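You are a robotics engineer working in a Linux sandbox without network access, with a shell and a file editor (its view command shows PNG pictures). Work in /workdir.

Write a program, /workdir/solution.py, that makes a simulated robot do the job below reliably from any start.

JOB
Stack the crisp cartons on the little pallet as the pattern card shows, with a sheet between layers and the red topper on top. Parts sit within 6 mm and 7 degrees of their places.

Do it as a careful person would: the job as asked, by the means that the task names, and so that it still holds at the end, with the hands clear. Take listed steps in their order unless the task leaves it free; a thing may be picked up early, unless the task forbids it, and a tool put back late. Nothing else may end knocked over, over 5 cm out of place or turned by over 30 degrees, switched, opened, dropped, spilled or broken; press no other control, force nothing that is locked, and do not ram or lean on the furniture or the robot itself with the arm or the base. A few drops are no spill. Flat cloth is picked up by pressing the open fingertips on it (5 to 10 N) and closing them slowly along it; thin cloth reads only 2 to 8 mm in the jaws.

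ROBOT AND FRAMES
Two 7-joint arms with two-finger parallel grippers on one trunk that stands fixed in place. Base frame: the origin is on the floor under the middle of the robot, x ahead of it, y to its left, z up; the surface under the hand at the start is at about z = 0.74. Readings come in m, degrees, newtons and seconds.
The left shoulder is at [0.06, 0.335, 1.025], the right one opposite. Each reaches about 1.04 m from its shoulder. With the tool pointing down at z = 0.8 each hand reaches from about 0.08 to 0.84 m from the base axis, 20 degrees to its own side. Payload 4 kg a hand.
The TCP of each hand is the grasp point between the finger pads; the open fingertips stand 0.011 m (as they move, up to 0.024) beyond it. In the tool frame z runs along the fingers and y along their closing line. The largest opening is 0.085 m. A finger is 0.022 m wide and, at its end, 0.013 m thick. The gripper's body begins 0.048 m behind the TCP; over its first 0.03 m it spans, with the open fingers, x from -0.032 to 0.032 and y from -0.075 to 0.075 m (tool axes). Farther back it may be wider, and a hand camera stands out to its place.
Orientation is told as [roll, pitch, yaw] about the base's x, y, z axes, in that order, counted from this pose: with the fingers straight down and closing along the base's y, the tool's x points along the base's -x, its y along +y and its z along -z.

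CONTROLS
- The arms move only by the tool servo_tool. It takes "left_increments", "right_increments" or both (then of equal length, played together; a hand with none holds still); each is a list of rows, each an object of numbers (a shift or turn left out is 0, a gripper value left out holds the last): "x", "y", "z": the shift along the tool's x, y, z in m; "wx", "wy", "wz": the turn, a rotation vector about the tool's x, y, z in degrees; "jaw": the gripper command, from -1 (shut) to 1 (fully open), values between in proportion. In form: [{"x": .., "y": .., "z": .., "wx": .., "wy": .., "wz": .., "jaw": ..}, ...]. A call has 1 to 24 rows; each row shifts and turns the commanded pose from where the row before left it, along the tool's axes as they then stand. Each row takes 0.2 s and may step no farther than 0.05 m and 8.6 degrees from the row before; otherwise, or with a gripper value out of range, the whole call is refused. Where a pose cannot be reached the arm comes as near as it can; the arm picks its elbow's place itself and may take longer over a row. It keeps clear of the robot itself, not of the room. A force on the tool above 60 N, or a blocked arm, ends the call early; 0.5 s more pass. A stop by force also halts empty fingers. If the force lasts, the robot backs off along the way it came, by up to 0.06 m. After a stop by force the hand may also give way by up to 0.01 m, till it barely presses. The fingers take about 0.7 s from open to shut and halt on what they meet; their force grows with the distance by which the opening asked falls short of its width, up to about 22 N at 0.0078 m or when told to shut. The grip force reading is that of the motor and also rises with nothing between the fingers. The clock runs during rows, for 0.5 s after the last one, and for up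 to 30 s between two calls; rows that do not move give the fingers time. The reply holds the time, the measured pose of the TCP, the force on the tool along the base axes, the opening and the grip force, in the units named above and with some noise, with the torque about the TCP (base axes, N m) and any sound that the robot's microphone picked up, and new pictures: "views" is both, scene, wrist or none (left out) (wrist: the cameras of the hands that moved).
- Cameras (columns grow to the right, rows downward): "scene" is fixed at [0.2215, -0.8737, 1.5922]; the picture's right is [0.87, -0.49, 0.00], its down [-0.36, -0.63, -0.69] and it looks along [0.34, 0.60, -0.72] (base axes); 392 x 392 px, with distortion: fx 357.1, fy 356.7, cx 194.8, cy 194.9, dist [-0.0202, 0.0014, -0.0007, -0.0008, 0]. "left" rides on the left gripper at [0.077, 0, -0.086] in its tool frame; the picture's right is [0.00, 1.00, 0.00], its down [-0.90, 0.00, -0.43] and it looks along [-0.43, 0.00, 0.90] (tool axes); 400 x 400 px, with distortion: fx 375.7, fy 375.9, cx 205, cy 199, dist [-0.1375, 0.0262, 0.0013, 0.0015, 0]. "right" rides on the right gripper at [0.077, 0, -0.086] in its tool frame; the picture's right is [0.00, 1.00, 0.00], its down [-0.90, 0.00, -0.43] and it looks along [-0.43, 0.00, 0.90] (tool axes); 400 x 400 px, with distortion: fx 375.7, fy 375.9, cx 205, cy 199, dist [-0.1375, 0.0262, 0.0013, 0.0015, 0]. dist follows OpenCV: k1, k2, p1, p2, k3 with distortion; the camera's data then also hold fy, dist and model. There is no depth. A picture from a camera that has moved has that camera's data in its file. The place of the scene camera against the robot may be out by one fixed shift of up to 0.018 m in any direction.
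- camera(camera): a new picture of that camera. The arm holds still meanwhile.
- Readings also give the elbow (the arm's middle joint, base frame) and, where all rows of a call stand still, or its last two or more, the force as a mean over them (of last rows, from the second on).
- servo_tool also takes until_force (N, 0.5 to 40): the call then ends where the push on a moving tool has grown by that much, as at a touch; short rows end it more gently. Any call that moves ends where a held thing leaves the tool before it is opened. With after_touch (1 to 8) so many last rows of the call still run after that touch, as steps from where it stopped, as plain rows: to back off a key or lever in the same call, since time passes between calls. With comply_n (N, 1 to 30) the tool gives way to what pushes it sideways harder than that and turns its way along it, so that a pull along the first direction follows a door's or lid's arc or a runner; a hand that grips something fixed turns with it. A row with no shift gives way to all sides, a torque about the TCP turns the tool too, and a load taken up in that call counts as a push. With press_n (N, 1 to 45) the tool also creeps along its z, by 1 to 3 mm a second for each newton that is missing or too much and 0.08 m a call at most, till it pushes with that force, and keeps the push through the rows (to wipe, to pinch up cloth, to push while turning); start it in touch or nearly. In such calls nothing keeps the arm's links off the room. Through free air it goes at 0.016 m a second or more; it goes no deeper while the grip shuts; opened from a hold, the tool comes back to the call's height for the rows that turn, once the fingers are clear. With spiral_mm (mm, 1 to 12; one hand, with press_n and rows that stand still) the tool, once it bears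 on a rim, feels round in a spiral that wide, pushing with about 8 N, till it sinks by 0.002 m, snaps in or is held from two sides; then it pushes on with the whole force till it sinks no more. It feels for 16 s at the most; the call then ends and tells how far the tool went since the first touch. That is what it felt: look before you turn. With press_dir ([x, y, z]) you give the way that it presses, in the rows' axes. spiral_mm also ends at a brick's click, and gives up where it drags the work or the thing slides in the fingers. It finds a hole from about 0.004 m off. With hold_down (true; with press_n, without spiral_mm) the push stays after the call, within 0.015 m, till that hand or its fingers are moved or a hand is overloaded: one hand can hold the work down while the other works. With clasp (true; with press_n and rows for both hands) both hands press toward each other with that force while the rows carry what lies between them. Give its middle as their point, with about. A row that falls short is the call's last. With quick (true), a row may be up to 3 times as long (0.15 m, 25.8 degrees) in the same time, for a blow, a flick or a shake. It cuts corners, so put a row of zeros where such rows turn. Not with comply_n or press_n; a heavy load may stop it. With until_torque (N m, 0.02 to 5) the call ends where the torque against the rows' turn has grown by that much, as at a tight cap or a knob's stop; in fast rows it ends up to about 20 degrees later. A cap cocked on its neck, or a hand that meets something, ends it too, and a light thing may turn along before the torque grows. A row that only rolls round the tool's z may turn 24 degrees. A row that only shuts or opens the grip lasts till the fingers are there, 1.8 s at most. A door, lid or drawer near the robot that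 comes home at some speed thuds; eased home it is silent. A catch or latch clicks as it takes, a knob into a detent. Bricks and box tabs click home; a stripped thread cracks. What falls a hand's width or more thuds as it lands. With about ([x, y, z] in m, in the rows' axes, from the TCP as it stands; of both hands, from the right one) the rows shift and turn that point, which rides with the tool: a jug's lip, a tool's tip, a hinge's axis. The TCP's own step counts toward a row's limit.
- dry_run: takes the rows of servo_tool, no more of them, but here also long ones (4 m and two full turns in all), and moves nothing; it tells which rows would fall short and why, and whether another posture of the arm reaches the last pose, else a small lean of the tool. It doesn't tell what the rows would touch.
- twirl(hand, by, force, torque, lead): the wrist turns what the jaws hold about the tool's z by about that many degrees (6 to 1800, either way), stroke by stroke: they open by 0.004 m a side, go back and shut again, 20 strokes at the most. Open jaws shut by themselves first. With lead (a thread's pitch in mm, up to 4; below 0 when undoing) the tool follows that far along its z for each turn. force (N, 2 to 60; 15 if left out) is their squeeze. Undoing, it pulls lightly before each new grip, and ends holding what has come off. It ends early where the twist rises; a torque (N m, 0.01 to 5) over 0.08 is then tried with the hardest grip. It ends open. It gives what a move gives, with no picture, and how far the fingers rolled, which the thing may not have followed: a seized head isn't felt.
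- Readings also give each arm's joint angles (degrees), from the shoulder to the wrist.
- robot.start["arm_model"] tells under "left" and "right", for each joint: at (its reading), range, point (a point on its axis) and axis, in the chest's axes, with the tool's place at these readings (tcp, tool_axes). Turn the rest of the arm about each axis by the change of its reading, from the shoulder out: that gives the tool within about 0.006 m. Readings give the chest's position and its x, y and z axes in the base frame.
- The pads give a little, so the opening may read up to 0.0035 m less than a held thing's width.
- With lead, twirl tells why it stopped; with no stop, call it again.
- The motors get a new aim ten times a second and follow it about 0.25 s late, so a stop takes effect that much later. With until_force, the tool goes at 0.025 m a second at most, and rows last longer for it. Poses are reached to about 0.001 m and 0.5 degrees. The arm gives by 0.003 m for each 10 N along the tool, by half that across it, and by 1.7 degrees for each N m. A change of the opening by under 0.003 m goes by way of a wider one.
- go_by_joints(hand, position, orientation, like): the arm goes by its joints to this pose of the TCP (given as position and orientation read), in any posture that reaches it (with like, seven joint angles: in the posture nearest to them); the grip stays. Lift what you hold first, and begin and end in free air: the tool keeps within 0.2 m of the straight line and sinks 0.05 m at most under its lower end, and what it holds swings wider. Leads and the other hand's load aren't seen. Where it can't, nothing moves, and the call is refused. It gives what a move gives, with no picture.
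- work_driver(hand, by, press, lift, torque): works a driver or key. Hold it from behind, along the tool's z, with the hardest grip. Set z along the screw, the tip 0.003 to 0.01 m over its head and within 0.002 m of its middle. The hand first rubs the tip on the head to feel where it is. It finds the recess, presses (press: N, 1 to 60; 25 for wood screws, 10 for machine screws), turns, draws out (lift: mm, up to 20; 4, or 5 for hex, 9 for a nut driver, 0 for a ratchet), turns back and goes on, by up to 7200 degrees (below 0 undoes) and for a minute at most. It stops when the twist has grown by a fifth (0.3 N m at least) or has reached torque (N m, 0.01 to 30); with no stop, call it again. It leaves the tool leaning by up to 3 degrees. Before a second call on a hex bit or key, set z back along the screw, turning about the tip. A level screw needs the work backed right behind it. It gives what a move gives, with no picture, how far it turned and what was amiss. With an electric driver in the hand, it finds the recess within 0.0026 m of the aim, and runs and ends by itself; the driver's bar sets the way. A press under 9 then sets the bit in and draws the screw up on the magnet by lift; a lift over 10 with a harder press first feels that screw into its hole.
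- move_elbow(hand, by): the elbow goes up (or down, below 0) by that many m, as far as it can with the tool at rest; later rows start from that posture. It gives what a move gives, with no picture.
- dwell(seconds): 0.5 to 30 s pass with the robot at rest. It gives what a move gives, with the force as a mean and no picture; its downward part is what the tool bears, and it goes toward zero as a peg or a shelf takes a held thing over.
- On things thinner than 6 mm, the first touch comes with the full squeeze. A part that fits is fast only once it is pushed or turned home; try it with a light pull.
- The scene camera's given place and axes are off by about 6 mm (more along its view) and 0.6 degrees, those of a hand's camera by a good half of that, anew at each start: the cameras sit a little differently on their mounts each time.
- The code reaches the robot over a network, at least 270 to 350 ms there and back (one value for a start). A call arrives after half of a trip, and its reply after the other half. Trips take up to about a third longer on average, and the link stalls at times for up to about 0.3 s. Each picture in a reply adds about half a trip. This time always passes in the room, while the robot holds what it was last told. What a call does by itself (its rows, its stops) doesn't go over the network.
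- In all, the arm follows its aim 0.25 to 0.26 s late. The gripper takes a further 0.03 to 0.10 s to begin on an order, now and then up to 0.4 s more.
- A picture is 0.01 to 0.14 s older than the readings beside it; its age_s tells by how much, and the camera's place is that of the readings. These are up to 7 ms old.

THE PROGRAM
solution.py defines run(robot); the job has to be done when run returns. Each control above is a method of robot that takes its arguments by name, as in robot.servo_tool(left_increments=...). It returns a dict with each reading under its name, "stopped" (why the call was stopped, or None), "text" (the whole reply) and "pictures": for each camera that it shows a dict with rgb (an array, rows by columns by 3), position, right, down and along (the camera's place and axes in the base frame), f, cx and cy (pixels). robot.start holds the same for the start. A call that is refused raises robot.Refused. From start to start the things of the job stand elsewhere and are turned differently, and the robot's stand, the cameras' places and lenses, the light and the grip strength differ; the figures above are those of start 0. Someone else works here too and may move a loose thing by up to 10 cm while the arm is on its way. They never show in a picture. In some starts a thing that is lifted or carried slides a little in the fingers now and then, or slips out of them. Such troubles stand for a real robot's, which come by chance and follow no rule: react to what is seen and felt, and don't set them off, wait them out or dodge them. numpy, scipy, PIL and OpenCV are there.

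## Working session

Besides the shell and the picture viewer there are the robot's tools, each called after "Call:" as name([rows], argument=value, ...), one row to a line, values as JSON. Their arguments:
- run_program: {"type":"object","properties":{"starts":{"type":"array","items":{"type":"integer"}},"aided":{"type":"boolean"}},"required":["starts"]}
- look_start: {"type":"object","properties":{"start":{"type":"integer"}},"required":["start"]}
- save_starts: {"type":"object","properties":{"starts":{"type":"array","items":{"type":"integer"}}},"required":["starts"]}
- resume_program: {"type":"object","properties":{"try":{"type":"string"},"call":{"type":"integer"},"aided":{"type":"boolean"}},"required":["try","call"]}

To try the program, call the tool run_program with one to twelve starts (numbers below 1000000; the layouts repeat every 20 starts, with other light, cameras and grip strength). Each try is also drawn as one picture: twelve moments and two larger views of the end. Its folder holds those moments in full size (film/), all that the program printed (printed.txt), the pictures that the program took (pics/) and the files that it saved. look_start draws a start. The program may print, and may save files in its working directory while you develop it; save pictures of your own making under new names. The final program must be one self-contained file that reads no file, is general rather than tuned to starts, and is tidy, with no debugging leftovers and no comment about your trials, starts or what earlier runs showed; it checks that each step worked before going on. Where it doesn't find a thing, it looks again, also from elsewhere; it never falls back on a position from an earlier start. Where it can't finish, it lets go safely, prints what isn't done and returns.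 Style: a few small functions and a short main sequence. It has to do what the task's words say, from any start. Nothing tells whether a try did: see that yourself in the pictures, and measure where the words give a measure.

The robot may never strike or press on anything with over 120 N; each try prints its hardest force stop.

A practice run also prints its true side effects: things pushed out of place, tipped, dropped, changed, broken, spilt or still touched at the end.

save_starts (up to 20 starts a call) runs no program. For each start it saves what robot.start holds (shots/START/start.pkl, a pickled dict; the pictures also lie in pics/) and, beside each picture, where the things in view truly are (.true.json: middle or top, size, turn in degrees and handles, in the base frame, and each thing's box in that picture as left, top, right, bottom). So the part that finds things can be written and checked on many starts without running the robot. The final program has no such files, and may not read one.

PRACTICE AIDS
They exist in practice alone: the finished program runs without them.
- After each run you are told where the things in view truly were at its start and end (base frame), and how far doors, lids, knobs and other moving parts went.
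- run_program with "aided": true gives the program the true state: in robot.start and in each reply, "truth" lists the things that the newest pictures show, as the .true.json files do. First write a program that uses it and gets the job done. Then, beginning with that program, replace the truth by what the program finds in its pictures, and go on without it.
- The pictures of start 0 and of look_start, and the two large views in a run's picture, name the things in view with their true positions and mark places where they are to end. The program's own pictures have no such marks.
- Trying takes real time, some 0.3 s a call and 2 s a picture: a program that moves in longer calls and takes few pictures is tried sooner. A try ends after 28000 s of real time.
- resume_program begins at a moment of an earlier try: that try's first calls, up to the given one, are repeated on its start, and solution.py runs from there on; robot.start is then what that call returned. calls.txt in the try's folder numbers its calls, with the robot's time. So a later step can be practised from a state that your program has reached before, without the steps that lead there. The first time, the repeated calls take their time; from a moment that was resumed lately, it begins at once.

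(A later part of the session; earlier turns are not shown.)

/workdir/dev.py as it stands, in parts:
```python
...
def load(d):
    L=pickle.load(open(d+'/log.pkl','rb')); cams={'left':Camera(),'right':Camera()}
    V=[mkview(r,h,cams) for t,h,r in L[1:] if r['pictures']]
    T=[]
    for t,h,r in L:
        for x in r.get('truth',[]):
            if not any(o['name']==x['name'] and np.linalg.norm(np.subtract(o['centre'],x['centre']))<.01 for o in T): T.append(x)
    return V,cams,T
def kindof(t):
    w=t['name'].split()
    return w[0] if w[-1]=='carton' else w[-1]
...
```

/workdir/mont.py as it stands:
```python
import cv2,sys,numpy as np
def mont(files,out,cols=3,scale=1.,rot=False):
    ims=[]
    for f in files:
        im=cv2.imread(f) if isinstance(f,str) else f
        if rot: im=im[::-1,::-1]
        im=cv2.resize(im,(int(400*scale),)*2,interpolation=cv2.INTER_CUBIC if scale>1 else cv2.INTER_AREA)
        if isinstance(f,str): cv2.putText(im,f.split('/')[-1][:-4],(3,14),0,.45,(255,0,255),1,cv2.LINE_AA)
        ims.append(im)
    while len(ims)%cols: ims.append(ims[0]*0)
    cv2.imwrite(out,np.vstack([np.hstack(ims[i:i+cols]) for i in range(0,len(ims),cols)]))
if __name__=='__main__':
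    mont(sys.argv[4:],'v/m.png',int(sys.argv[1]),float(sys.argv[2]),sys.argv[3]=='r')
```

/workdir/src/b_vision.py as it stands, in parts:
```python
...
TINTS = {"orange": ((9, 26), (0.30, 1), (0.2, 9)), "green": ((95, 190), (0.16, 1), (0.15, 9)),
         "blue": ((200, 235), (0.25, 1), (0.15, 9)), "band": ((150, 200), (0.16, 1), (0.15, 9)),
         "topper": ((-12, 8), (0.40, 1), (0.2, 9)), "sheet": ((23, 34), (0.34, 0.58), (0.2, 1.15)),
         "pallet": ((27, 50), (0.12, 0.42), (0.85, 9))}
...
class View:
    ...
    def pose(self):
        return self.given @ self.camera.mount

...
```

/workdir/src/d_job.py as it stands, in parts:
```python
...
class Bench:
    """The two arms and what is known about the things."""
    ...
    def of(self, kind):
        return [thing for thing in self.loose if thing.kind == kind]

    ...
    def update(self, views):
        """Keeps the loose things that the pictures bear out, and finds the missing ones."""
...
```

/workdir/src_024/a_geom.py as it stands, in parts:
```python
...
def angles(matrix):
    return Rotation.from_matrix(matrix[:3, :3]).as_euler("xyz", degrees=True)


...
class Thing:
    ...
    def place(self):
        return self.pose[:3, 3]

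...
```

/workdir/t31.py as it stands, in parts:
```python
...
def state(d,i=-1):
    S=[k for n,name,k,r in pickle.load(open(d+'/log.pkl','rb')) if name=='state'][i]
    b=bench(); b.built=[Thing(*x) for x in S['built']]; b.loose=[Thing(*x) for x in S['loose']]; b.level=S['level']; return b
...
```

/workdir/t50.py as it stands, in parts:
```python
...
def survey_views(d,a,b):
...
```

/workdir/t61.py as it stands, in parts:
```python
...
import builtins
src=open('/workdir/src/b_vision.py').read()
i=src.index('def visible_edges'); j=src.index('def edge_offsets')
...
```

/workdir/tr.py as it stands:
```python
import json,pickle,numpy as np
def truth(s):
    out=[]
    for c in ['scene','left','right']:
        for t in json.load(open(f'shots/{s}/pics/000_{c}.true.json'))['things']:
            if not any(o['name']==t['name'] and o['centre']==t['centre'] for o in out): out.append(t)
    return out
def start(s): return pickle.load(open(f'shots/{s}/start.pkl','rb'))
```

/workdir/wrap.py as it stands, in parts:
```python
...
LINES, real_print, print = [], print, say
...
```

```bash
cd /workdir; ls -t /tmp/bash_jobs.*/ | head -12; for j in $(ls -t /tmp/bash_jobs.*/ | head -16); do grep -h -A2 -E '^0[0-9][0-9]_start[0-9]+ [0-9]+ \{' /tmp/bash_jobs.*/$j/stdout 2>/dev/null | cut -c1-220; done; for d in runs/04[023]_*; do echo -n "$d: "; grep -c -i "Mishap" $d/full.txt; done | grep -v ': 0'
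```

```text
615821bbaddc
196ab28139b0
runs/040_start840: 3
runs/040_start842: 3
runs/040_start844: 3
runs/040_start845: 3
runs/040_start847: 3
runs/040_start849: 7
runs/040_start851: 2
runs/040_start852: 7
runs/040_start853: 2
runs/040_start856: 3
runs/040_start857: 3
runs/040_start859: 4
runs/042_start860: 1
runs/042_start861: 2
runs/042_start863: 1
runs/042_start866: 7
runs/042_start869: 7
runs/042_start872: 1
runs/042_start874: 7
runs/042_start878: 3
runs/042_start889: 1
runs/042_start892: 2
runs/043_start900: 1
runs/043_start903: 1
runs/043_start905: 1
runs/043_start907: 1
runs/043_start909: 1
runs/043_start912: 1
runs/043_start914: 1
runs/043_start918: 1
```

```bash
cd /workdir; export OMP_NUM_THREADS=1; cat > t65.py <<'E'
# list the surveys that follow a lost sheet
import pickle,sys,os,numpy as np
for d in sys.argv[1:]:
    L=pickle.load(open(d+'/log.pkl','rb'))
    pics=[(n,list(r['pictures'])[0],r) for n,name,k,r in L if r and r.get('pictures') and len(r['pictures'])==1]
    hi=[(n,h) for n,h,r in pics if abs(r[h+'_position'][2]-1.10)<0.004 and r[h+'_grip_width']>.08 and n>60]
    runs=[]
    for n,h in hi:
        if runs and n-runs[-1][-1]<6: runs[-1].append(n)
        else: runs.append([n])
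    print(os.path.basename(d),[(r[0],r[-1],len(r)) for r in runs if len(r)>9])
E
python3 t65.py runs/043_* runs/042_*
```

```text
043_start900 [(250, 275, 13)]
043_start903 [(248, 273, 13)]
043_start905 [(257, 282, 13)]
043_start907 [(247, 272, 13)]
043_start909 [(259, 284, 13)]
043_start912 [(267, 292, 13)]
043_start914 [(235, 260, 13)]
043_start918 [(253, 278, 13)]
042_start860 [(164, 189, 13)]
042_start861 [(169, 194, 13), (365, 390, 13)]
042_start863 [(168, 193, 13)]
042_start866 [(159, 184, 13), (399, 424, 13), (483, 508, 13), (547, 572, 13), (585, 610, 13), (621, 646, 13)]
042_start869 [(107, 133, 13), (202, 227, 13), (392, 417, 13), (442, 467, 13), (496, 521, 13), (548, 573, 13)]
042_start872 [(178, 203, 13)]
042_start874 [(159, 184, 13), (355, 380, 13), (397, 422, 13), (449, 474, 13), (503, 528, 13)]
042_start878 [(166, 191, 13), (335, 360, 13), (414, 439, 13)]
042_start889 [(169, 194, 13)]
042_start892 [(141, 166, 13), (217, 242, 13)]
```

```bash
cd /workdir; export OMP_NUM_THREADS=1; cat > t66.py <<'E'
from t50 import *
from tr import start
import dev
class Rob: start=start(0)
TINTS['sheet']=((23,36),(0.31,0.58),(0.2,1.25))
for a in sys.argv[1:]:
    d,c0,c1=a.split(':'); V,state,T=survey_views(d,int(c0),int(c1))
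    tr=[t for t in T if kindof(t)=='sheet']; seen={(*t['centre'],round(t['yaw']),t['tilt']) for t in tr}
    print(d,len(V),seen)
    b=Bench(Rob); b.built=[Thing(*x) for x in state['built']]; b.loose=[Thing(*x) for x in state['loose']]; b.level=state['level']
    sh=sorted(b.of('sheet'),key=lambda t:t.place[0]); b.loose.remove(sh[0])
    se=dev.still_there; dev.still_there=lambda *a:True
    t0=time.time(); b.update(V); dev.still_there=se
    print('  ',[((t.place*1e3).round(1),round(angles(t.pose)[2]),round(np.degrees(np.arccos(t.pose[2,2])))) for t in b.of('sheet') if t not in sh],'%.0fs'%(time.time()-t0),flush=True)
E
time timeout 330 python3 t66.py 043_start918:251:278 042_start866:157:184 042_start860:162:189 042_start863:166:193 042_start874:157:184 042_start878:164:191 042_start889:167:194 042_start869:200:227 043_start903:246:273
```

```text
043_start918 13 {(0.472, -0.158, 0.839, -180, 0), (0.647, -0.224, 0.781, 178, 0)}
   [(array([ 647.5, -223.4,  781.5]), 88, 0)] 14s
042_start866 13 {(0.538, -0.374, 0.754, 97, 172), (0.627, -0.19, 0.825, -90, 88)}
   [(array([ 538.1, -374.4,  755.5]), -83, 7)] 28s
042_start860 13 {(0.675, -0.14, 0.825, -90, 90), (0.467, -0.169, 0.839, -112, 180)}
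   [(array([ 467.1, -168.6,  839.5]), 68, 0)] 14s
042_start863 13 {(0.463, -0.202, 0.839, -127, 180), (0.625, -0.19, 0.825, -90, 90)}
   [(array([ 462.8, -201.5,  839.5]), 53, 0)] 13s
042_start874 13 {(0.627, -0.19, 0.825, -90, 88), (0.531, -0.313, 0.8, -63, 48)}
   [(array([ 531.6, -311.9,  799.7]), 27, 49)] 30s
042_start878 13 {(0.677, -0.14, 0.825, -90, 89), (0.623, -0.186, 0.803, -90, 52)}
   [(array([ 623.6, -185.9,  802.5]), 90, 52)] 35s
042_start889 13 {(0.446, -0.103, 0.839, -124, 180), (0.625, -0.09, 0.825, -90, 90)}
   [(array([ 445.7, -103.6,  839.5]), 56, 0)] 34s
042_start869 13 {(0.625, -0.09, 0.825, -90, 90), (0.529, -0.215, 0.799, -141, 47)}
   [(array([ 529.3, -214.7,  799.4]), -51, 47)] 41s
043_start903 13 {(0.598, -0.27, 0.781, -180, 0), (0.419, -0.209, 0.839, 180, 0)}
   [(array([ 597.6, -269.7,  781.5]), 90, 0)] 14s
real	3m45.320s
user	3m43.974s
sys	0m1.040s
```

```bash
cd /workdir; python3 - <<'E'
s=open('src/b_vision.py').read()
old='"sheet": ((23, 34), (0.34, 0.58), (0.2, 1.15))'
new='"sheet": ((23, 36), (0.31, 0.58), (0.2, 1.25))'
assert s.count(old)==1
open('src/b_vision.py','w').write(s.replace(old,new))
E
awk 'length>120' src/*.py; python3 build.py; cp -r src src_044; cp solution.py final_044.py; grep -n "truth\|open(\|pickle" solution.py
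```

```text
1590 lines
```

Call:
run_program(starts=[4012,4033,4054,4075,4096,4117,4138,4159,4180,4201,4222,4243])

```text
start 4012: the program ran to its end; ended at 1061 s after 489 calls; force stops 0; side effects: none; picture: runs/044_start4012/film.png
truly, at the start (base frame, m): orange crisp carton middle [0.282, 0.028, 0.773], turned -72.0 degrees; orange crisp carton middle [0.378, -0.361, 0.773], turned -83.0 degrees; orange crisp carton middle [0.44, 0.19, 0.773], turned -91.0 degrees; orange crisp carton middle [0.577, 0.043, 0.773], turned 20.0 degrees; tier sheet middle [0.515, -0.18, 0.825], turned -90.0 degrees; green crisp carton middle [0.27, 0.171, 0.773], turned -85.0 degrees; green crisp carton middle [0.462, 0.005, 0.773], turned -72.0 degrees; green crisp carton middle [0.29, -0.506, 0.773], turned -75.0 degrees; green crisp carton middle [0.567, 0.148, 0.773], turned 7.0 degrees; tier sheet middle [0.575, -0.14, 0.825], turned -90.0 degrees; blue crisp carton middle [0.371, 0.035, 0.773], turned -83.0 degrees; blue crisp carton middle [0.274, -0.361, 0.773], turned -100.0 degrees; blue crisp carton middle [0.36, 0.202, 0.773], turned -101.0 degrees; display topper middle [0.543, -0.412, 0.775], turned -122.0 degrees; display pallet middle [0.37, -0.16, 0.756], turned -90.0 degrees; pattern card middle [0.767, 0.204, 0.873], turned -88.0 degrees
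truly, at the end (base frame, m): orange crisp carton middle [0.342, -0.106, 0.805], turned -180.0 degrees; orange crisp carton middle [0.397, -0.215, 0.805], turned 0.0 degrees; orange crisp carton middle [0.316, -0.188, 0.805], turned -90.0 degrees; tier sheet middle [0.371, -0.162, 0.839], turned 180.0 degrees; green crisp carton middle [0.425, -0.186, 0.874], turned -90.0 degrees; green crisp carton middle [0.343, -0.214, 0.874], turned -1.0 degrees; green crisp carton middle [0.316, -0.133, 0.874], turned -90.0 degrees; tier sheet middle [0.369, -0.159, 0.908], turned 180.0 degrees; blue crisp carton middle [0.343, -0.105, 0.943], turned -180.0 degrees; blue crisp carton middle [0.425, -0.134, 0.943], turned -90.0 degrees; blue crisp carton middle [0.315, -0.188, 0.943], turned -90.0 degrees; display topper middle [0.37, -0.158, 0.993], turned -90.0 degrees; leaflet middle [0.787, -0.557, 0.873], turned -90.0 degrees
The stack is complete.

start 4033: the program ran to its end; ended at 1059 s after 488 calls; force stops 0; side effects: none; picture: runs/044_start4033/film.png
truly, at the start (base frame, m): orange crisp carton middle [0.381, 0.097, 0.773], turned -97.0 degrees; orange crisp carton middle [0.471, -0.283, 0.773], turned -89.0 degrees; orange crisp carton middle [0.563, 0.217, 0.773], turned -94.0 degrees; orange crisp carton middle [0.629, 0.077, 0.773], turned -93.0 degrees; tier sheet middle [0.615, -0.13, 0.825], turned -90.0 degrees; green crisp carton middle [0.373, 0.256, 0.773], turned -84.0 degrees; green crisp carton middle [0.552, 0.069, 0.773], turned -89.0 degrees; green crisp carton middle [0.387, -0.392, 0.773], turned -93.0 degrees; green crisp carton middle [0.655, 0.209, 0.773], turned -93.0 degrees; tier sheet middle [0.675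, -0.09, 0.825], turned -90.0 degrees; blue crisp carton middle [0.472, 0.098, 0.773], turned -82.0 degrees; blue crisp carton middle [0.374, -0.295, 0.773], turned -176.0 degrees; blue crisp carton middle [0.472, 0.253, 0.773], turned -88.0 degrees; blue crisp carton middle [0.483, -0.434, 0.773], turned -90.0 degrees; display topper middle [0.618, -0.343, 0.775], turned -88.0 degrees; display pallet middle [0.47, -0.11, 0.756], turned -90.0 degrees
truly, at the end (base frame, m): green crisp carton middle [0.442, -0.165, 0.874], turned -180.0 degrees; green crisp carton middle [0.498, -0.055, 0.874], turned 0.0 degrees; tier sheet middle [0.47, -0.111, 0.908], turned -180.0 degrees; blue crisp carton middle [0.525, -0.082, 0.943], turned -90.0 degrees; blue crisp carton middle [0.415, -0.138, 0.943], turned -90.0 degrees; blue crisp carton middle [0.443, -0.056, 0.943], turned 0.0 degrees; display topper middle [0.47, -0.109, 0.993], turned 90.0 degrees
The stack is complete.

start 4054: the program ran to its end; ended at 1005 s after 454 calls; force stops 0; side effects: none; picture: runs/044_start4054/film.png
truly, at the start (base frame, m): orange crisp carton middle [0.32, -0.01, 0.773], turned -97.0 degrees; orange crisp carton middle [0.419, -0.412, 0.773], turned 83.0 degrees; orange crisp carton middle [0.506, 0.123, 0.773], turned -82.0 degrees; orange crisp carton middle [0.617, -0.006, 0.773], turned -71.0 degrees; tier sheet middle [0.565, -0.23, 0.825], turned -90.0 degrees; green crisp carton middle [0.344, 0.139, 0.773], turned -89.0 degrees; green crisp carton middle [0.532, -0.048, 0.773], turned -94.0 degrees; green crisp carton middle [0.328, -0.589, 0.773], turned -45.0 degrees; green crisp carton middle [0.634, 0.14, 0.773], turned -100.0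 degrees; tier sheet middle [0.625, -0.19, 0.825], turned -90.0 degrees; blue crisp carton middle [0.432, -0.019, 0.773], turned -89.0 degrees; blue crisp carton middle [0.323, -0.383, 0.773], turned -84.0 degrees; blue crisp carton middle [0.431, 0.166, 0.773], turned -91.0 degrees; blue crisp carton middle [0.423, -0.54, 0.773], turned -90.0 degrees; display topper middle [0.565, -0.482, 0.775], turned -90.0 degrees; display pallet middle [0.42, -0.21, 0.756], turned -90.0 degrees
truly, at the end (base frame, m): orange crisp carton middle [0.392, -0.154, 0.805], turned 180.0 degrees; orange crisp carton middle [0.366, -0.237, 0.805], turned -90.0 degrees; orange crisp carton middle [0.448, -0.264, 0.805], turned -180.0 degrees; tier sheet middle [0.421, -0.21, 0.839], turned -180.0 degrees; green crisp carton middle [0.447, -0.155, 0.874], turned -179.0 degrees; green crisp carton middle [0.475, -0.237, 0.874], turned -90.0 degrees; green crisp carton middle [0.394, -0.264, 0.874], turned 0.0 degrees; green crisp carton middle [0.365, -0.183, 0.874], turned -90.0 degrees; tier sheet middle [0.421, -0.211, 0.908], turned 180.0 degrees; blue crisp carton middle [0.475, -0.181, 0.943], turned -90.0 degrees; blue crisp carton middle [0.366, -0.237, 0.943], turned 90.0 degrees; blue crisp carton middle [0.394, -0.154, 0.943], turned 180.0 degrees; blue crisp carton middle [0.449, -0.264, 0.943], turned 0.0 degrees; display topper middle [0.42, -0.208, 0.993], turned 90.0 degrees; blue taster pack middle [0.42, 0.83, 0.756], turned 1.0 degrees
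The stack is complete.

start 4075: the program ran to its end; ended at 1190 s after 526 calls; force stops 0; side effects: none; picture: runs/044_start4075/film.png
truly, at the start (base frame, m): orange crisp carton middle [0.286, 0.046, 0.773], turned -101.0 degrees; orange crisp carton middle [0.353, -0.338, 0.773], turned -91.0 degrees; orange crisp carton middle [0.454, 0.16, 0.773], turned -98.0 degrees; orange crisp carton middle [0.545, 0.027, 0.773], turned -116.0 degrees; tier sheet middle [0.515, -0.18, 0.825], turned -90.0 degrees; green crisp carton middle [0.271, 0.191, 0.773], turned -96.0 degrees; green crisp carton middle [0.454, 0.017, 0.773], turned -92.0 degrees; green crisp carton middle [0.272, -0.483, 0.773], turned -55.0 degrees; green crisp carton middle [0.562, 0.184, 0.773], turned -93.0 degrees; tier sheet middle [0.575, -0.14, 0.825], turned -90.0 degrees; blue crisp carton middle [0.38, 0.016, 0.773], turned -92.0 degrees; blue crisp carton middle [0.271, -0.334, 0.773], turned 83.0 degrees; blue crisp carton middle [0.373, 0.166, 0.773], turned -96.0 degrees; blue crisp carton middle [0.373, -0.47, 0.773], turned -97.0 degrees; display topper middle [0.52, -0.42, 0.775], turned -88.0 degrees; display pallet middle [0.37, -0.16, 0.756], turned -90.0 degrees
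truly, at the end (base frame, m): orange crisp carton middle [0.316, -0.187, 0.805], turned -90.0 degrees; orange crisp carton middle [0.397, -0.214, 0.805], turned -180.0 degrees; orange crisp carton middle [0.342, -0.105, 0.805], turned 180.0 degrees; tier sheet middle [0.371, -0.16, 0.839], turned 180.0 degrees; green crisp carton middle [0.344, -0.214, 0.874], turned 180.0 degrees; green crisp carton middle [0.425, -0.187, 0.874], turned 90.0 degrees; green crisp carton middle [0.315, -0.131, 0.874], turned -90.0 degrees; tier sheet middle [0.37, -0.16, 0.908], turned 180.0 degrees; blue crisp carton middle [0.425, -0.134, 0.943], turned -90.0 degrees; blue crisp carton middle [0.343, -0.105, 0.943], turned -180.0 degrees; blue crisp carton middle [0.314, -0.187, 0.943], turned -90.0 degrees; blue crisp carton middle [0.398, -0.215, 0.943], turned 0.0 degrees; display topper middle [0.369, -0.159, 0.993], turned 90.0 degrees; leaflet middle [0.752, -0.473, 0.873], turned -83.0 degrees
Mishap: the blue part wasn't gripped as meant
The stack is complete.

start 4096: the program ran to its end; ended at 1075 s after 488 calls; force stops 0; side effects: none; picture: runs/044_start4096/film.png
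truly, at the start (base frame, m): orange crisp carton middle [0.377, 0.033, 0.773], turned -90.0 degrees; orange crisp carton middle [0.475, -0.351, 0.773], turned -83.0 degrees; orange crisp carton middle [0.554, 0.185, 0.773], turned -92.0 degrees; orange crisp carton middle [0.662, 0.047, 0.773], turned -153.0 degrees; tier sheet middle [0.615, -0.18, 0.825], turned -90.0 degrees; green crisp carton middle [0.394, 0.216, 0.773], turned 85.0 degrees; green crisp carton middle [0.554, 0.059, 0.773], turned -84.0 degrees; green crisp carton middle [0.386, -0.537, 0.773], turned -65.0 degrees; green crisp carton middle [0.671, 0.194, 0.773], turned -73.0 degrees; tier sheet middle [0.675, -0.14, 0.825], turned -90.0 degrees; blue crisp carton middle [0.444, 0.032, 0.773], turned -91.0 degrees; blue crisp carton middle [0.389, -0.385, 0.773], turned -86.0 degrees; blue crisp carton middle [0.475, 0.209, 0.773], turned -99.0 degrees; blue crisp carton middle [0.482, -0.518, 0.773], turned -86.0 degrees; display topper middle [0.628, -0.445, 0.775], turned -88.0 degrees; display pallet middle [0.47, -0.16, 0.756], turned -90.0 degrees
truly, at the end (base frame, m): orange crisp carton middle [0.415, -0.187, 0.805], turned -90.0 degrees; orange crisp carton middle [0.442, -0.104, 0.805], turned -179.0 degrees; green crisp carton middle [0.442, -0.213, 0.874], turned 0.0 degrees; green crisp carton middle [0.414, -0.132, 0.874], turned -90.0 degrees; tier sheet middle [0.47, -0.159, 0.908], turned 180.0 degrees; blue crisp carton middle [0.524, -0.131, 0.943], turned -90.0 degrees; blue crisp carton middle [0.416, -0.186, 0.943], turned 90.0 degrees; blue crisp carton middle [0.441, -0.105, 0.943], turned 0.0 degrees; display topper middle [0.47, -0.159, 0.993], turned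 90.0 degrees
The stack is complete.

start 4117: the program ran to its end; ended at 1221 s after 547 calls; force stops 0; side effects: none; picture: runs/044_start4117/film.png
truly, at the start (base frame, m): orange crisp carton middle [0.268, 0.032, 0.773], turned -96.0 degrees; orange crisp carton middle [0.382, -0.341, 0.773], turned -101.0 degrees; orange crisp carton middle [0.452, 0.191, 0.773], turned -97.0 degrees; orange crisp carton middle [0.551, 0.017, 0.773], turned 134.0 degrees; tier sheet middle [0.515, -0.18, 0.825], turned -90.0 degrees; green crisp carton middle [0.292, 0.161, 0.773], turned -77.0 degrees; green crisp carton middle [0.45, 0.02, 0.773], turned -86.0 degrees; green crisp carton middle [0.291, -0.5, 0.773], turned -96.0 degrees; green crisp carton middle [0.55, 0.144, 0.773], turned -86.0 degrees; tier sheet middle [0.575, -0.14, 0.825], turned -90.0 degrees; blue crisp carton middle [0.345, 0.03, 0.773], turned -93.0 degrees; blue crisp carton middle [0.301, -0.36, 0.773], turned -89.0 degrees; blue crisp carton middle [0.378, 0.172, 0.773], turned -90.0 degrees; blue crisp carton middle [0.377, -0.5, 0.773], turned -83.0 degrees; display topper middle [0.537, -0.397, 0.775], turned -93.0 degrees; pattern card middle [0.729, 0.163, 0.873], turned -93.0 degrees
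truly, at the end (base frame, m): orange crisp carton middle [0.398, -0.215, 0.805], turned 180.0 degrees; orange crisp carton middle [0.342, -0.106, 0.805], turned 180.0 degrees; orange crisp carton middle [0.315, -0.188, 0.805], turned -90.0 degrees; tier sheet middle [0.369, -0.161, 0.839], turned 180.0 degrees; green crisp carton middle [0.425, -0.187, 0.874], turned -90.0 degrees; green crisp carton middle [0.397, -0.106, 0.874], turned 180.0 degrees; green crisp carton middle [0.343, -0.215, 0.874], turned 0.0 degrees; green crisp carton middle [0.314, -0.133, 0.874], turned -90.0 degrees; tier sheet middle [0.37, -0.16, 0.908], turned -180.0 degrees; blue crisp carton middle [0.425, -0.132, 0.943], turned -90.0 degrees; blue crisp carton middle [0.342, -0.106, 0.943], turned 0.0 degrees; blue crisp carton middle [0.314, -0.187, 0.943], turned -90.0 degrees; blue crisp carton middle [0.398, -0.215, 0.943], turned 0.0 degrees; display topper middle [0.369, -0.16, 0.993], turned 90.0 degrees; blue taster pack middle [0.37, 0.88, 0.756], turned 1.0 degrees
Mishap: the sheet part left the fingers
The stack is complete.

start 4138: the program ran to its end; ended at 1097 s after 502 calls; force stops 0; side effects: none; picture: runs/044_start4138/film.png
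truly, at the start (base frame, m): orange crisp carton middle [0.397, 0.039, 0.773], turned -92.0 degrees; orange crisp carton middle [0.485, -0.346, 0.773], turned -94.0 degrees; orange crisp carton middle [0.556, 0.196, 0.773], turned -93.0 degrees; orange crisp carton middle [0.667, 0.032, 0.773], turned -88.0 degrees; tier sheet middle [0.615, -0.18, 0.825], turned -90.0 degrees; green crisp carton middle [0.375, 0.213, 0.773], turned -96.0 degrees; green crisp carton middle [0.57, 0.017, 0.773], turned -109.0 degrees; green crisp carton middle [0.403, -0.539, 0.773], turned -95.0 degrees; green crisp carton middle [0.629, 0.155, 0.773], turned -94.0 degrees; tier sheet middle [0.675, -0.14, 0.825], turned -90.0 degrees; blue crisp carton middle [0.475, 0.018, 0.773], turned -96.0 degrees; blue crisp carton middle [0.396, -0.326, 0.773], turned -70.0 degrees; blue crisp carton middle [0.459, 0.196, 0.773], turned -102.0 degrees; blue crisp carton middle [0.486, -0.477, 0.773], turned -90.0 degrees; display topper middle [0.62, -0.407, 0.775], turned -87.0 degrees; display pallet middle [0.47, -0.16, 0.756], turned -90.0 degrees
truly, at the end (base frame, m): orange crisp carton middle [0.525, -0.133, 0.805], turned -90.0 degrees; orange crisp carton middle [0.416, -0.187, 0.805], turned -90.0 degrees; orange crisp carton middle [0.443, -0.106, 0.805], turned -180.0 degrees; tier sheet middle [0.471, -0.162, 0.839], turned -180.0 degrees; green crisp carton middle [0.496, -0.105, 0.874], turned -180.0 degrees; green crisp carton middle [0.442, -0.216, 0.874], turned 180.0 degrees; green crisp carton middle [0.524, -0.188, 0.874], turned 90.0 degrees; green crisp carton middle [0.414, -0.133, 0.874], turned -90.0 degrees; blue crisp carton middle [0.525, -0.133,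 0.943], turned -90.0 degrees; blue crisp carton middle [0.442, -0.105, 0.943], turned 0.0 degrees; blue crisp carton middle [0.498, -0.215, 0.943], turned 180.0 degrees; display topper middle [0.471, -0.16, 0.993], turned 90.0 degrees
The stack is complete.

start 4159: the program ran to its end; ended at 987 s after 467 calls; force stops 0; side effects: none; picture: runs/044_start4159/film.png
truly, at the start (base frame, m): orange crisp carton middle [0.334, -0.068, 0.773], turned -59.0 degrees; orange crisp carton middle [0.416, -0.458, 0.773], turned -88.0 degrees; orange crisp carton middle [0.506, 0.067, 0.773], turned -111.0 degrees; orange crisp carton middle [0.612, -0.066, 0.773], turned -95.0 degrees; tier sheet middle [0.565, -0.28, 0.825], turned -90.0 degrees; green crisp carton middle [0.332, 0.076, 0.773], turned -92.0 degrees; green crisp carton middle [0.511, -0.068, 0.773], turned -102.0 degrees; green crisp carton middle [0.35, -0.609, 0.773], turned -96.0 degrees; green crisp carton middle [0.618, 0.071, 0.773], turned -91.0 degrees; tier sheet middle [0.625, -0.24, 0.825], turned -90.0 degrees; blue crisp carton middle [0.423, -0.07, 0.773], turned -89.0 degrees; blue crisp carton middle [0.317, -0.446, 0.773], turned -91.0 degrees; blue crisp carton middle [0.416, 0.12, 0.773], turned -91.0 degrees; blue crisp carton middle [0.432, -0.607, 0.773], turned -82.0 degrees; display topper middle [0.606, -0.544, 0.775], turned -92.0 degrees; display pallet middle [0.42, -0.26, 0.756], turned -90.0 degrees
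truly, at the end (base frame, m): orange crisp carton middle [0.393, -0.205, 0.805], turned 180.0 degrees; orange crisp carton middle [0.365, -0.287, 0.805], turned 90.0 degrees; orange crisp carton middle [0.447, -0.313, 0.805], turned -180.0 degrees; tier sheet middle [0.422, -0.26, 0.839], turned -180.0 degrees; green crisp carton middle [0.447, -0.204, 0.874], turned 180.0 degrees; green crisp carton middle [0.393, -0.314, 0.874], turned 180.0 degrees; green crisp carton middle [0.475, -0.286, 0.874], turned 90.0 degrees; green crisp carton middle [0.365, -0.232, 0.874], turned -90.0 degrees; tier sheet middle [0.421, -0.259, 0.908], turned -180.0 degrees; blue crisp carton middle [0.447, -0.313, 0.943], turned -180.0 degrees; blue crisp carton middle [0.365, -0.286, 0.943], turned 90.0 degrees; blue crisp carton middle [0.475, -0.232, 0.943], turned -90.0 degrees; blue crisp carton middle [0.393, -0.204, 0.943], turned 0.0 degrees; display topper middle [0.42, -0.259, 0.993], turned 90.0 degrees; blue taster pack middle [0.42, 0.78, 0.756], turned 1.0 degrees
The stack is complete.

start 4180: the program ran to its end; ended at 1037 s after 476 calls; force stops 0; side effects: none; picture: runs/044_start4180/film.png
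truly, at the start (base frame, m): orange crisp carton middle [0.377, 0.033, 0.773], turned -95.0 degrees; orange crisp carton middle [0.486, -0.341, 0.773], turned -89.0 degrees; orange crisp carton middle [0.542, 0.16, 0.773], turned -88.0 degrees; orange crisp carton middle [0.683, 0.047, 0.773], turned -87.0 degrees; tier sheet middle [0.615, -0.18, 0.825], turned -90.0 degrees; green crisp carton middle [0.395, 0.206, 0.773], turned -101.0 degrees; green crisp carton middle [0.561, 0.021, 0.773], turned -85.0 degrees; green crisp carton middle [0.373, -0.51, 0.773], turned -92.0 degrees; green crisp carton middle [0.638, 0.196, 0.773], turned -89.0 degrees; tier sheet middle [0.675, -0.14, 0.825], turned -90.0 degrees; blue crisp carton middle [0.466, 0.03, 0.773], turned -110.0 degrees; blue crisp carton middle [0.391, -0.324, 0.773], turned 116.0 degrees; blue crisp carton middle [0.473, 0.17, 0.773], turned -90.0 degrees; blue crisp carton middle [0.474, -0.504, 0.773], turned -91.0 degrees; display topper middle [0.633, -0.383, 0.775], turned -15.0 degrees; display pallet middle [0.47, -0.16, 0.756], turned -90.0 degrees
truly, at the end (base frame, m): orange crisp carton middle [0.415, -0.186, 0.805], turned 90.0 degrees; orange crisp carton middle [0.442, -0.106, 0.805], turned -180.0 degrees; tier sheet middle [0.469, -0.16, 0.839], turned -180.0 degrees; green crisp carton middle [0.498, -0.104, 0.874], turned -180.0 degrees; green crisp carton middle [0.443, -0.214, 0.874], turned -180.0 degrees; green crisp carton middle [0.526, -0.186, 0.874], turned 90.0 degrees; green crisp carton middle [0.415, -0.133, 0.874], turned -90.0 degrees; blue crisp carton middle [0.441, -0.105, 0.943], turned 180.0 degrees; blue crisp carton middle [0.524, -0.132, 0.943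], turned -90.0 degrees; display topper middle [0.468, -0.162, 0.993], turned 90.0 degrees
The stack is complete.

start 4201: the program ran to its end; ended at 1443 s after 620 calls; force stops 0; side effects: none; picture: runs/044_start4201/film.png
truly, at the start (base frame, m): orange crisp carton middle [0.287, 0.019, 0.773], turned -98.0 degrees; orange crisp carton middle [0.362, -0.362, 0.773], turned -89.0 degrees; orange crisp carton middle [0.443, 0.213, 0.773], turned -86.0 degrees; orange crisp carton middle [0.534, 0.036, 0.773], turned -87.0 degrees; tier sheet middle [0.515, -0.18, 0.825], turned -90.0 degrees; green crisp carton middle [0.275, 0.214, 0.773], turned -103.0 degrees; green crisp carton middle [0.45, 0.085, 0.773], turned -88.0 degrees; green crisp carton middle [0.291, -0.534, 0.773], turned -77.0 degrees; green crisp carton middle [0.526, 0.203, 0.773], turned -99.0 degrees; tier sheet middle [0.575, -0.14, 0.825], turned -90.0 degrees; blue crisp carton middle [0.364, 0.045, 0.773], turned -89.0 degrees; blue crisp carton middle [0.284, -0.358, 0.773], turned -101.0 degrees; blue crisp carton middle [0.366, 0.182, 0.773], turned -84.0 degrees; blue crisp carton middle [0.384, -0.534, 0.773], turned -95.0 degrees; display topper middle [0.548, -0.434, 0.775], turned -99.0 degrees; display pallet middle [0.37, -0.16, 0.756], turned -90.0 degrees
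truly, at the end (base frame, m): orange crisp carton middle [0.398, -0.214, 0.805], turned -179.0 degrees; orange crisp carton middle [0.316, -0.186, 0.805], turned 90.0 degrees; orange crisp carton middle [0.343, -0.106, 0.805], turned 0.0 degrees; tier sheet middle [0.372, -0.159, 0.839], turned -180.0 degrees; green crisp carton middle [0.344, -0.215, 0.874], turned -180.0 degrees; green crisp carton middle [0.397, -0.105, 0.874], turned -180.0 degrees; green crisp carton middle [0.424, -0.187, 0.874], turned 89.0 degrees; green crisp carton middle [0.316, -0.133, 0.874], turned -90.0 degrees; tier sheet middle [0.37, -0.163, 0.908], turned -180.0 degrees; blue crisp carton middle [0.343, -0.105, 0.943], turned 180.0 degrees; blue crisp carton middle [0.425, -0.132, 0.943], turned -90.0 degrees; blue crisp carton middle [0.316, -0.187, 0.943], turned -90.0 degrees; blue crisp carton middle [0.398, -0.215, 0.943], turned 0.0 degrees; display topper middle [0.37, -0.16, 0.993], turned 90.0 degrees; leaflet middle [0.763, -0.448, 0.873], turned -91.0 degrees
Mishap: the sheet part left the fingers
The stack is complete.

start 4222: the program ran to its end; ended at 1222 s after 547 calls; force stops 0; side effects: none; picture: runs/044_start4222/film.png
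truly, at the start (base frame, m): orange crisp carton middle [0.387, 0.147, 0.773], turned -86.0 degrees; orange crisp carton middle [0.464, -0.266, 0.773], turned -99.0 degrees; orange crisp carton middle [0.558, 0.263, 0.773], turned -91.0 degrees; orange crisp carton middle [0.688, 0.111, 0.773], turned -99.0 degrees; tier sheet middle [0.615, -0.08, 0.825], turned -90.0 degrees; green crisp carton middle [0.382, 0.296, 0.773], turned -96.0 degrees; green crisp carton middle [0.597, 0.115, 0.773], turned -109.0 degrees; green crisp carton middle [0.37, -0.414, 0.773], turned -89.0 degrees; green crisp carton middle [0.664, 0.269, 0.773], turned -63.0 degrees; tier sheet middle [0.675, -0.04, 0.825], turned -90.0 degrees; blue crisp carton middle [0.473, 0.124, 0.773], turned -81.0 degrees; blue crisp carton middle [0.371, -0.253, 0.773], turned -88.0 degrees; blue crisp carton middle [0.464, 0.335, 0.773], turned -103.0 degrees; blue crisp carton middle [0.475, -0.419, 0.773], turned -80.0 degrees; display topper middle [0.642, -0.31, 0.775], turned -62.0 degrees; display pallet middle [0.47, -0.06, 0.756], turned -90.0 degrees
truly, at the end (base frame, m): orange crisp carton middle [0.442, -0.006, 0.805], turned -180.0 degrees; orange crisp carton middle [0.415, -0.087, 0.805], turned -90.0 degrees; orange crisp carton middle [0.524, -0.033, 0.805], turned -90.0 degrees; orange crisp carton middle [0.497, -0.115, 0.805], turned 1.0 degrees; tier sheet middle [0.469, -0.061, 0.839], turned 180.0 degrees; green crisp carton middle [0.497, -0.006, 0.874], turned 0.0 degrees; green crisp carton middle [0.442, -0.113, 0.874], turned -1.0 degrees; green crisp carton middle [0.524, -0.086, 0.874], turned -90.0 degrees; green crisp carton middle [0.416, -0.032, 0.874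], turned -90.0 degrees; tier sheet middle [0.47, -0.059, 0.908], turned 0.0 degrees; blue crisp carton middle [0.442, -0.005, 0.943], turned -180.0 degrees; blue crisp carton middle [0.415, -0.088, 0.943], turned 90.0 degrees; blue crisp carton middle [0.524, -0.032, 0.943], turned 90.0 degrees; display topper middle [0.469, -0.06, 0.993], turned 90.0 degrees
Mishap: the green part wasn't gripped as meant
The stack is complete.

start 4243: the program ran to its end; ended at 1085 s after 489 calls; force stops 0; side effects: none; picture: runs/044_start4243/film.png
truly, at the start (base frame, m): orange crisp carton middle [0.326, -0.032, 0.773], turned -56.0 degrees; orange crisp carton middle [0.416, -0.4, 0.773], turned -82.0 degrees; orange crisp carton middle [0.496, 0.183, 0.773], turned -92.0 degrees; orange crisp carton middle [0.62, -0.018, 0.773], turned -83.0 degrees; tier sheet middle [0.565, -0.23, 0.825], turned -90.0 degrees; green crisp carton middle [0.343, 0.103, 0.773], turned -104.0 degrees; green crisp carton middle [0.511, 0.024, 0.773], turned -77.0 degrees; green crisp carton middle [0.347, -0.543, 0.773], turned -95.0 degrees; green crisp carton middle [0.611, 0.161, 0.773], turned -110.0 degrees; tier sheet middle [0.625, -0.19, 0.825], turned -90.0 degrees; blue crisp carton middle [0.427, -0.013, 0.773], turned -83.0 degrees; blue crisp carton middle [0.325, -0.386, 0.773], turned -86.0 degrees; blue crisp carton middle [0.425, 0.124, 0.773], turned -93.0 degrees; blue crisp carton middle [0.426, -0.579, 0.773], turned -84.0 degrees; display topper middle [0.563, -0.489, 0.775], turned -91.0 degrees; display pallet middle [0.42, -0.21, 0.756], turned -90.0 degrees
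truly, at the end (base frame, m): orange crisp carton middle [0.365, -0.237, 0.805], turned -90.0 degrees; tier sheet middle [0.419, -0.21, 0.839], turned -180.0 degrees; green crisp carton middle [0.393, -0.264, 0.874], turned 180.0 degrees; green crisp carton middle [0.474, -0.236, 0.874], turned -90.0 degrees; green crisp carton middle [0.364, -0.183, 0.874], turned 90.0 degrees; blue crisp carton middle [0.365, -0.237, 0.943], turned -90.0 degrees; blue crisp carton middle [0.393, -0.154, 0.943], turned 180.0 degrees; display topper middle [0.419, -0.209, 0.993], turned 90.0 degrees; blue taster pack middle [0.42, 0.83, 0.756], turned 1.0 degrees
The stack is complete.
```

```bash
cd /workdir; ls runs/044_start4201; ls runs/044_start4201/film; cat runs/044_start4201/printed.txt; head -5 runs/044_start4201/calls.txt | cut -c1-300; ls *.py | tr '\n' ' '
```

```text
calls.txt
film
film.png
pics
printed.txt
solution.py
00_0s.png
01_42s.png
02_82s.png
03_175s.png
04_244s.png
05_348s.png
06_488s.png
07_672s.png
08_938s.png
09_1099s.png
10_1292s.png
11_1443s.png
Mishap: the sheet part left the fingers
The stack is complete.
1 1.1 s servo_tool
2 6.0 s go_by_joints
3 7.0 s servo_tool
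4 12.2 s go_by_joints
5 17.1 s servo_tool
an1.py build.py cl.py dev.py e1.py e2.py e3.py e4.py e5.py e6.py e60.py e61.py e62.py e63.py e64.py e65.py e66.py e67.py e70.py e71.py e72.py ed.py final_021.py final_044.py gx_main.py mont.py mv.py pv.py rs.py scen.py solution.py t1.py t10.py t11.py t12.py t13.py t14.py t15.py t16.py t17.py t18.py t19.py t2.py t20.py t21.py t22.py t23.py t24.py t25.py t26.py t27.py t28.py t29.py t3.py t30.py t31.py t32.py t33.py t34.py t35.py t36.py t37.py t38.py t39.py t4.py t40.py t41.py t42.py t43.py t44.py t45.py t46.py t47.py t48.py t49.py t5.py t50.py t51.py t52.py t53.py t54.py t55.py t56.py t57.py t58.py t59.py t6.py t60.py t61.py t62.py t63.py t64.py t65.py t66.py t7.py t8.py t9.py tr.py wrap.py 
```

View /workdir/runs/044_start4201/film.png

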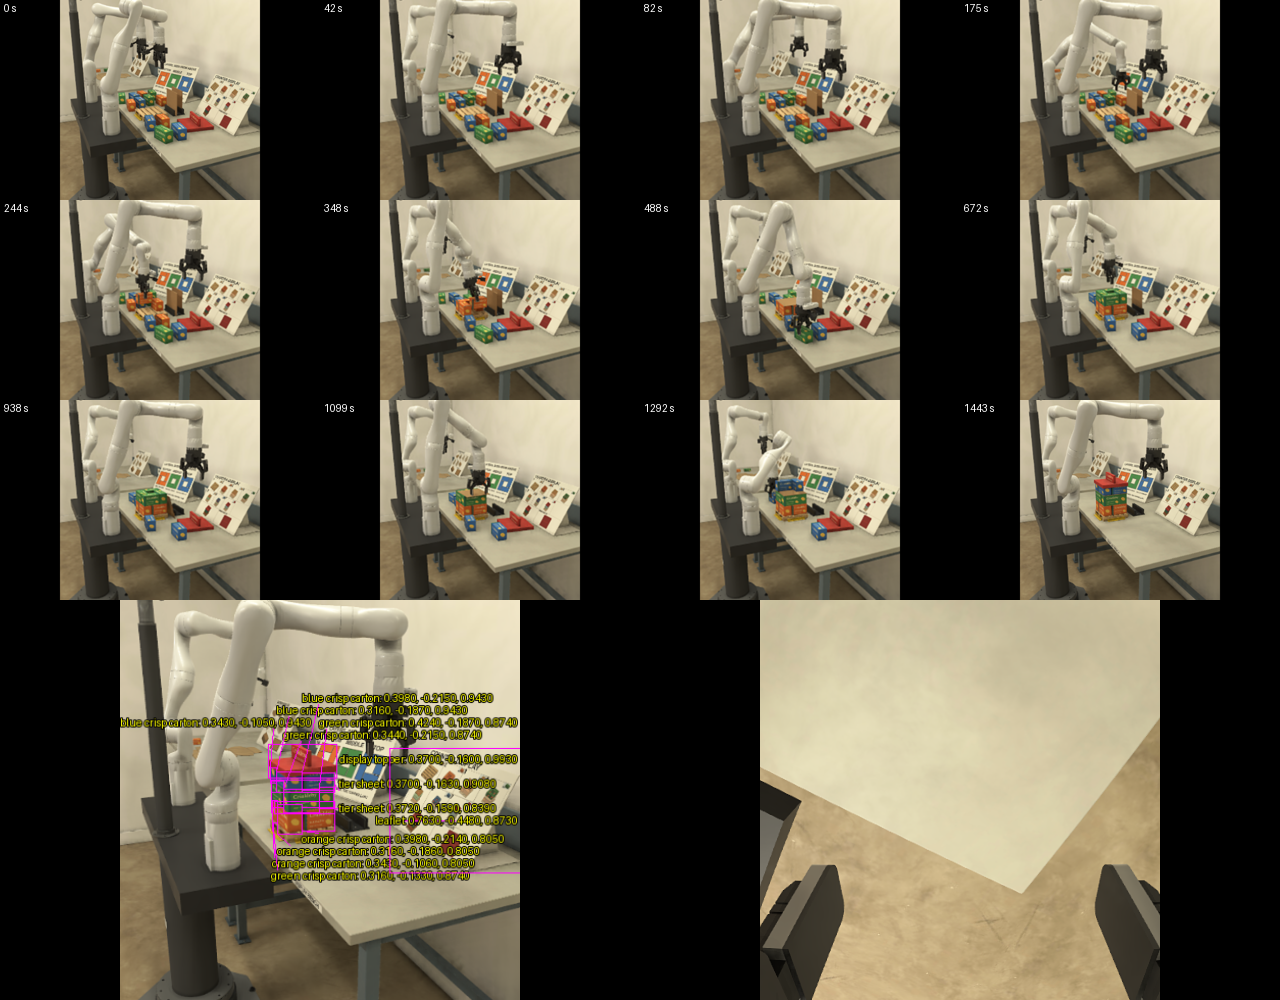

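```bash
cd /workdir; cat > t67.py <<'E'
# the pictures just before each later survey of an unaided run
import glob,json,sys,os,cv2,numpy as np
from mont import mont
ims=[]
for d in sys.argv[1:]:
    fs=sorted(f for f in glob.glob(d+'/pics/*.json') if 'scene' not in f)
    z=[json.load(open(f)) for f in fs]
    hi=[abs(j['position'][2]-1.186)<0.006 for j in z]
    starts=[i for i in range(20,len(fs)-10) if all(hi[i:i+10]) and not hi[i-1]]
    print(d,len(fs),[os.path.basename(fs[i]) for i in starts])
    for i in starts:
        for k in (i-3,i-2,i-1,i,i+1):
            im=cv2.imread(fs[k][:-5]+'.png'); cv2.putText(im,d[-4:]+' '+os.path.basename(fs[k])[:-5],(5,20),0,.6,(255,0,255),2); ims.append(im)
mont(ims,'v/m.png',5,1)
E
python3 t67.py runs/044_start4075 runs/044_start4222 runs/044_start4117 runs/044_start4201
```

```text
runs/044_start4075 123 ['464_right.json']
runs/044_start4222 127 ['248_right.json']
runs/044_start4117 125 ['211_right.json']
runs/044_start4201 151 ['381_right.json']
```

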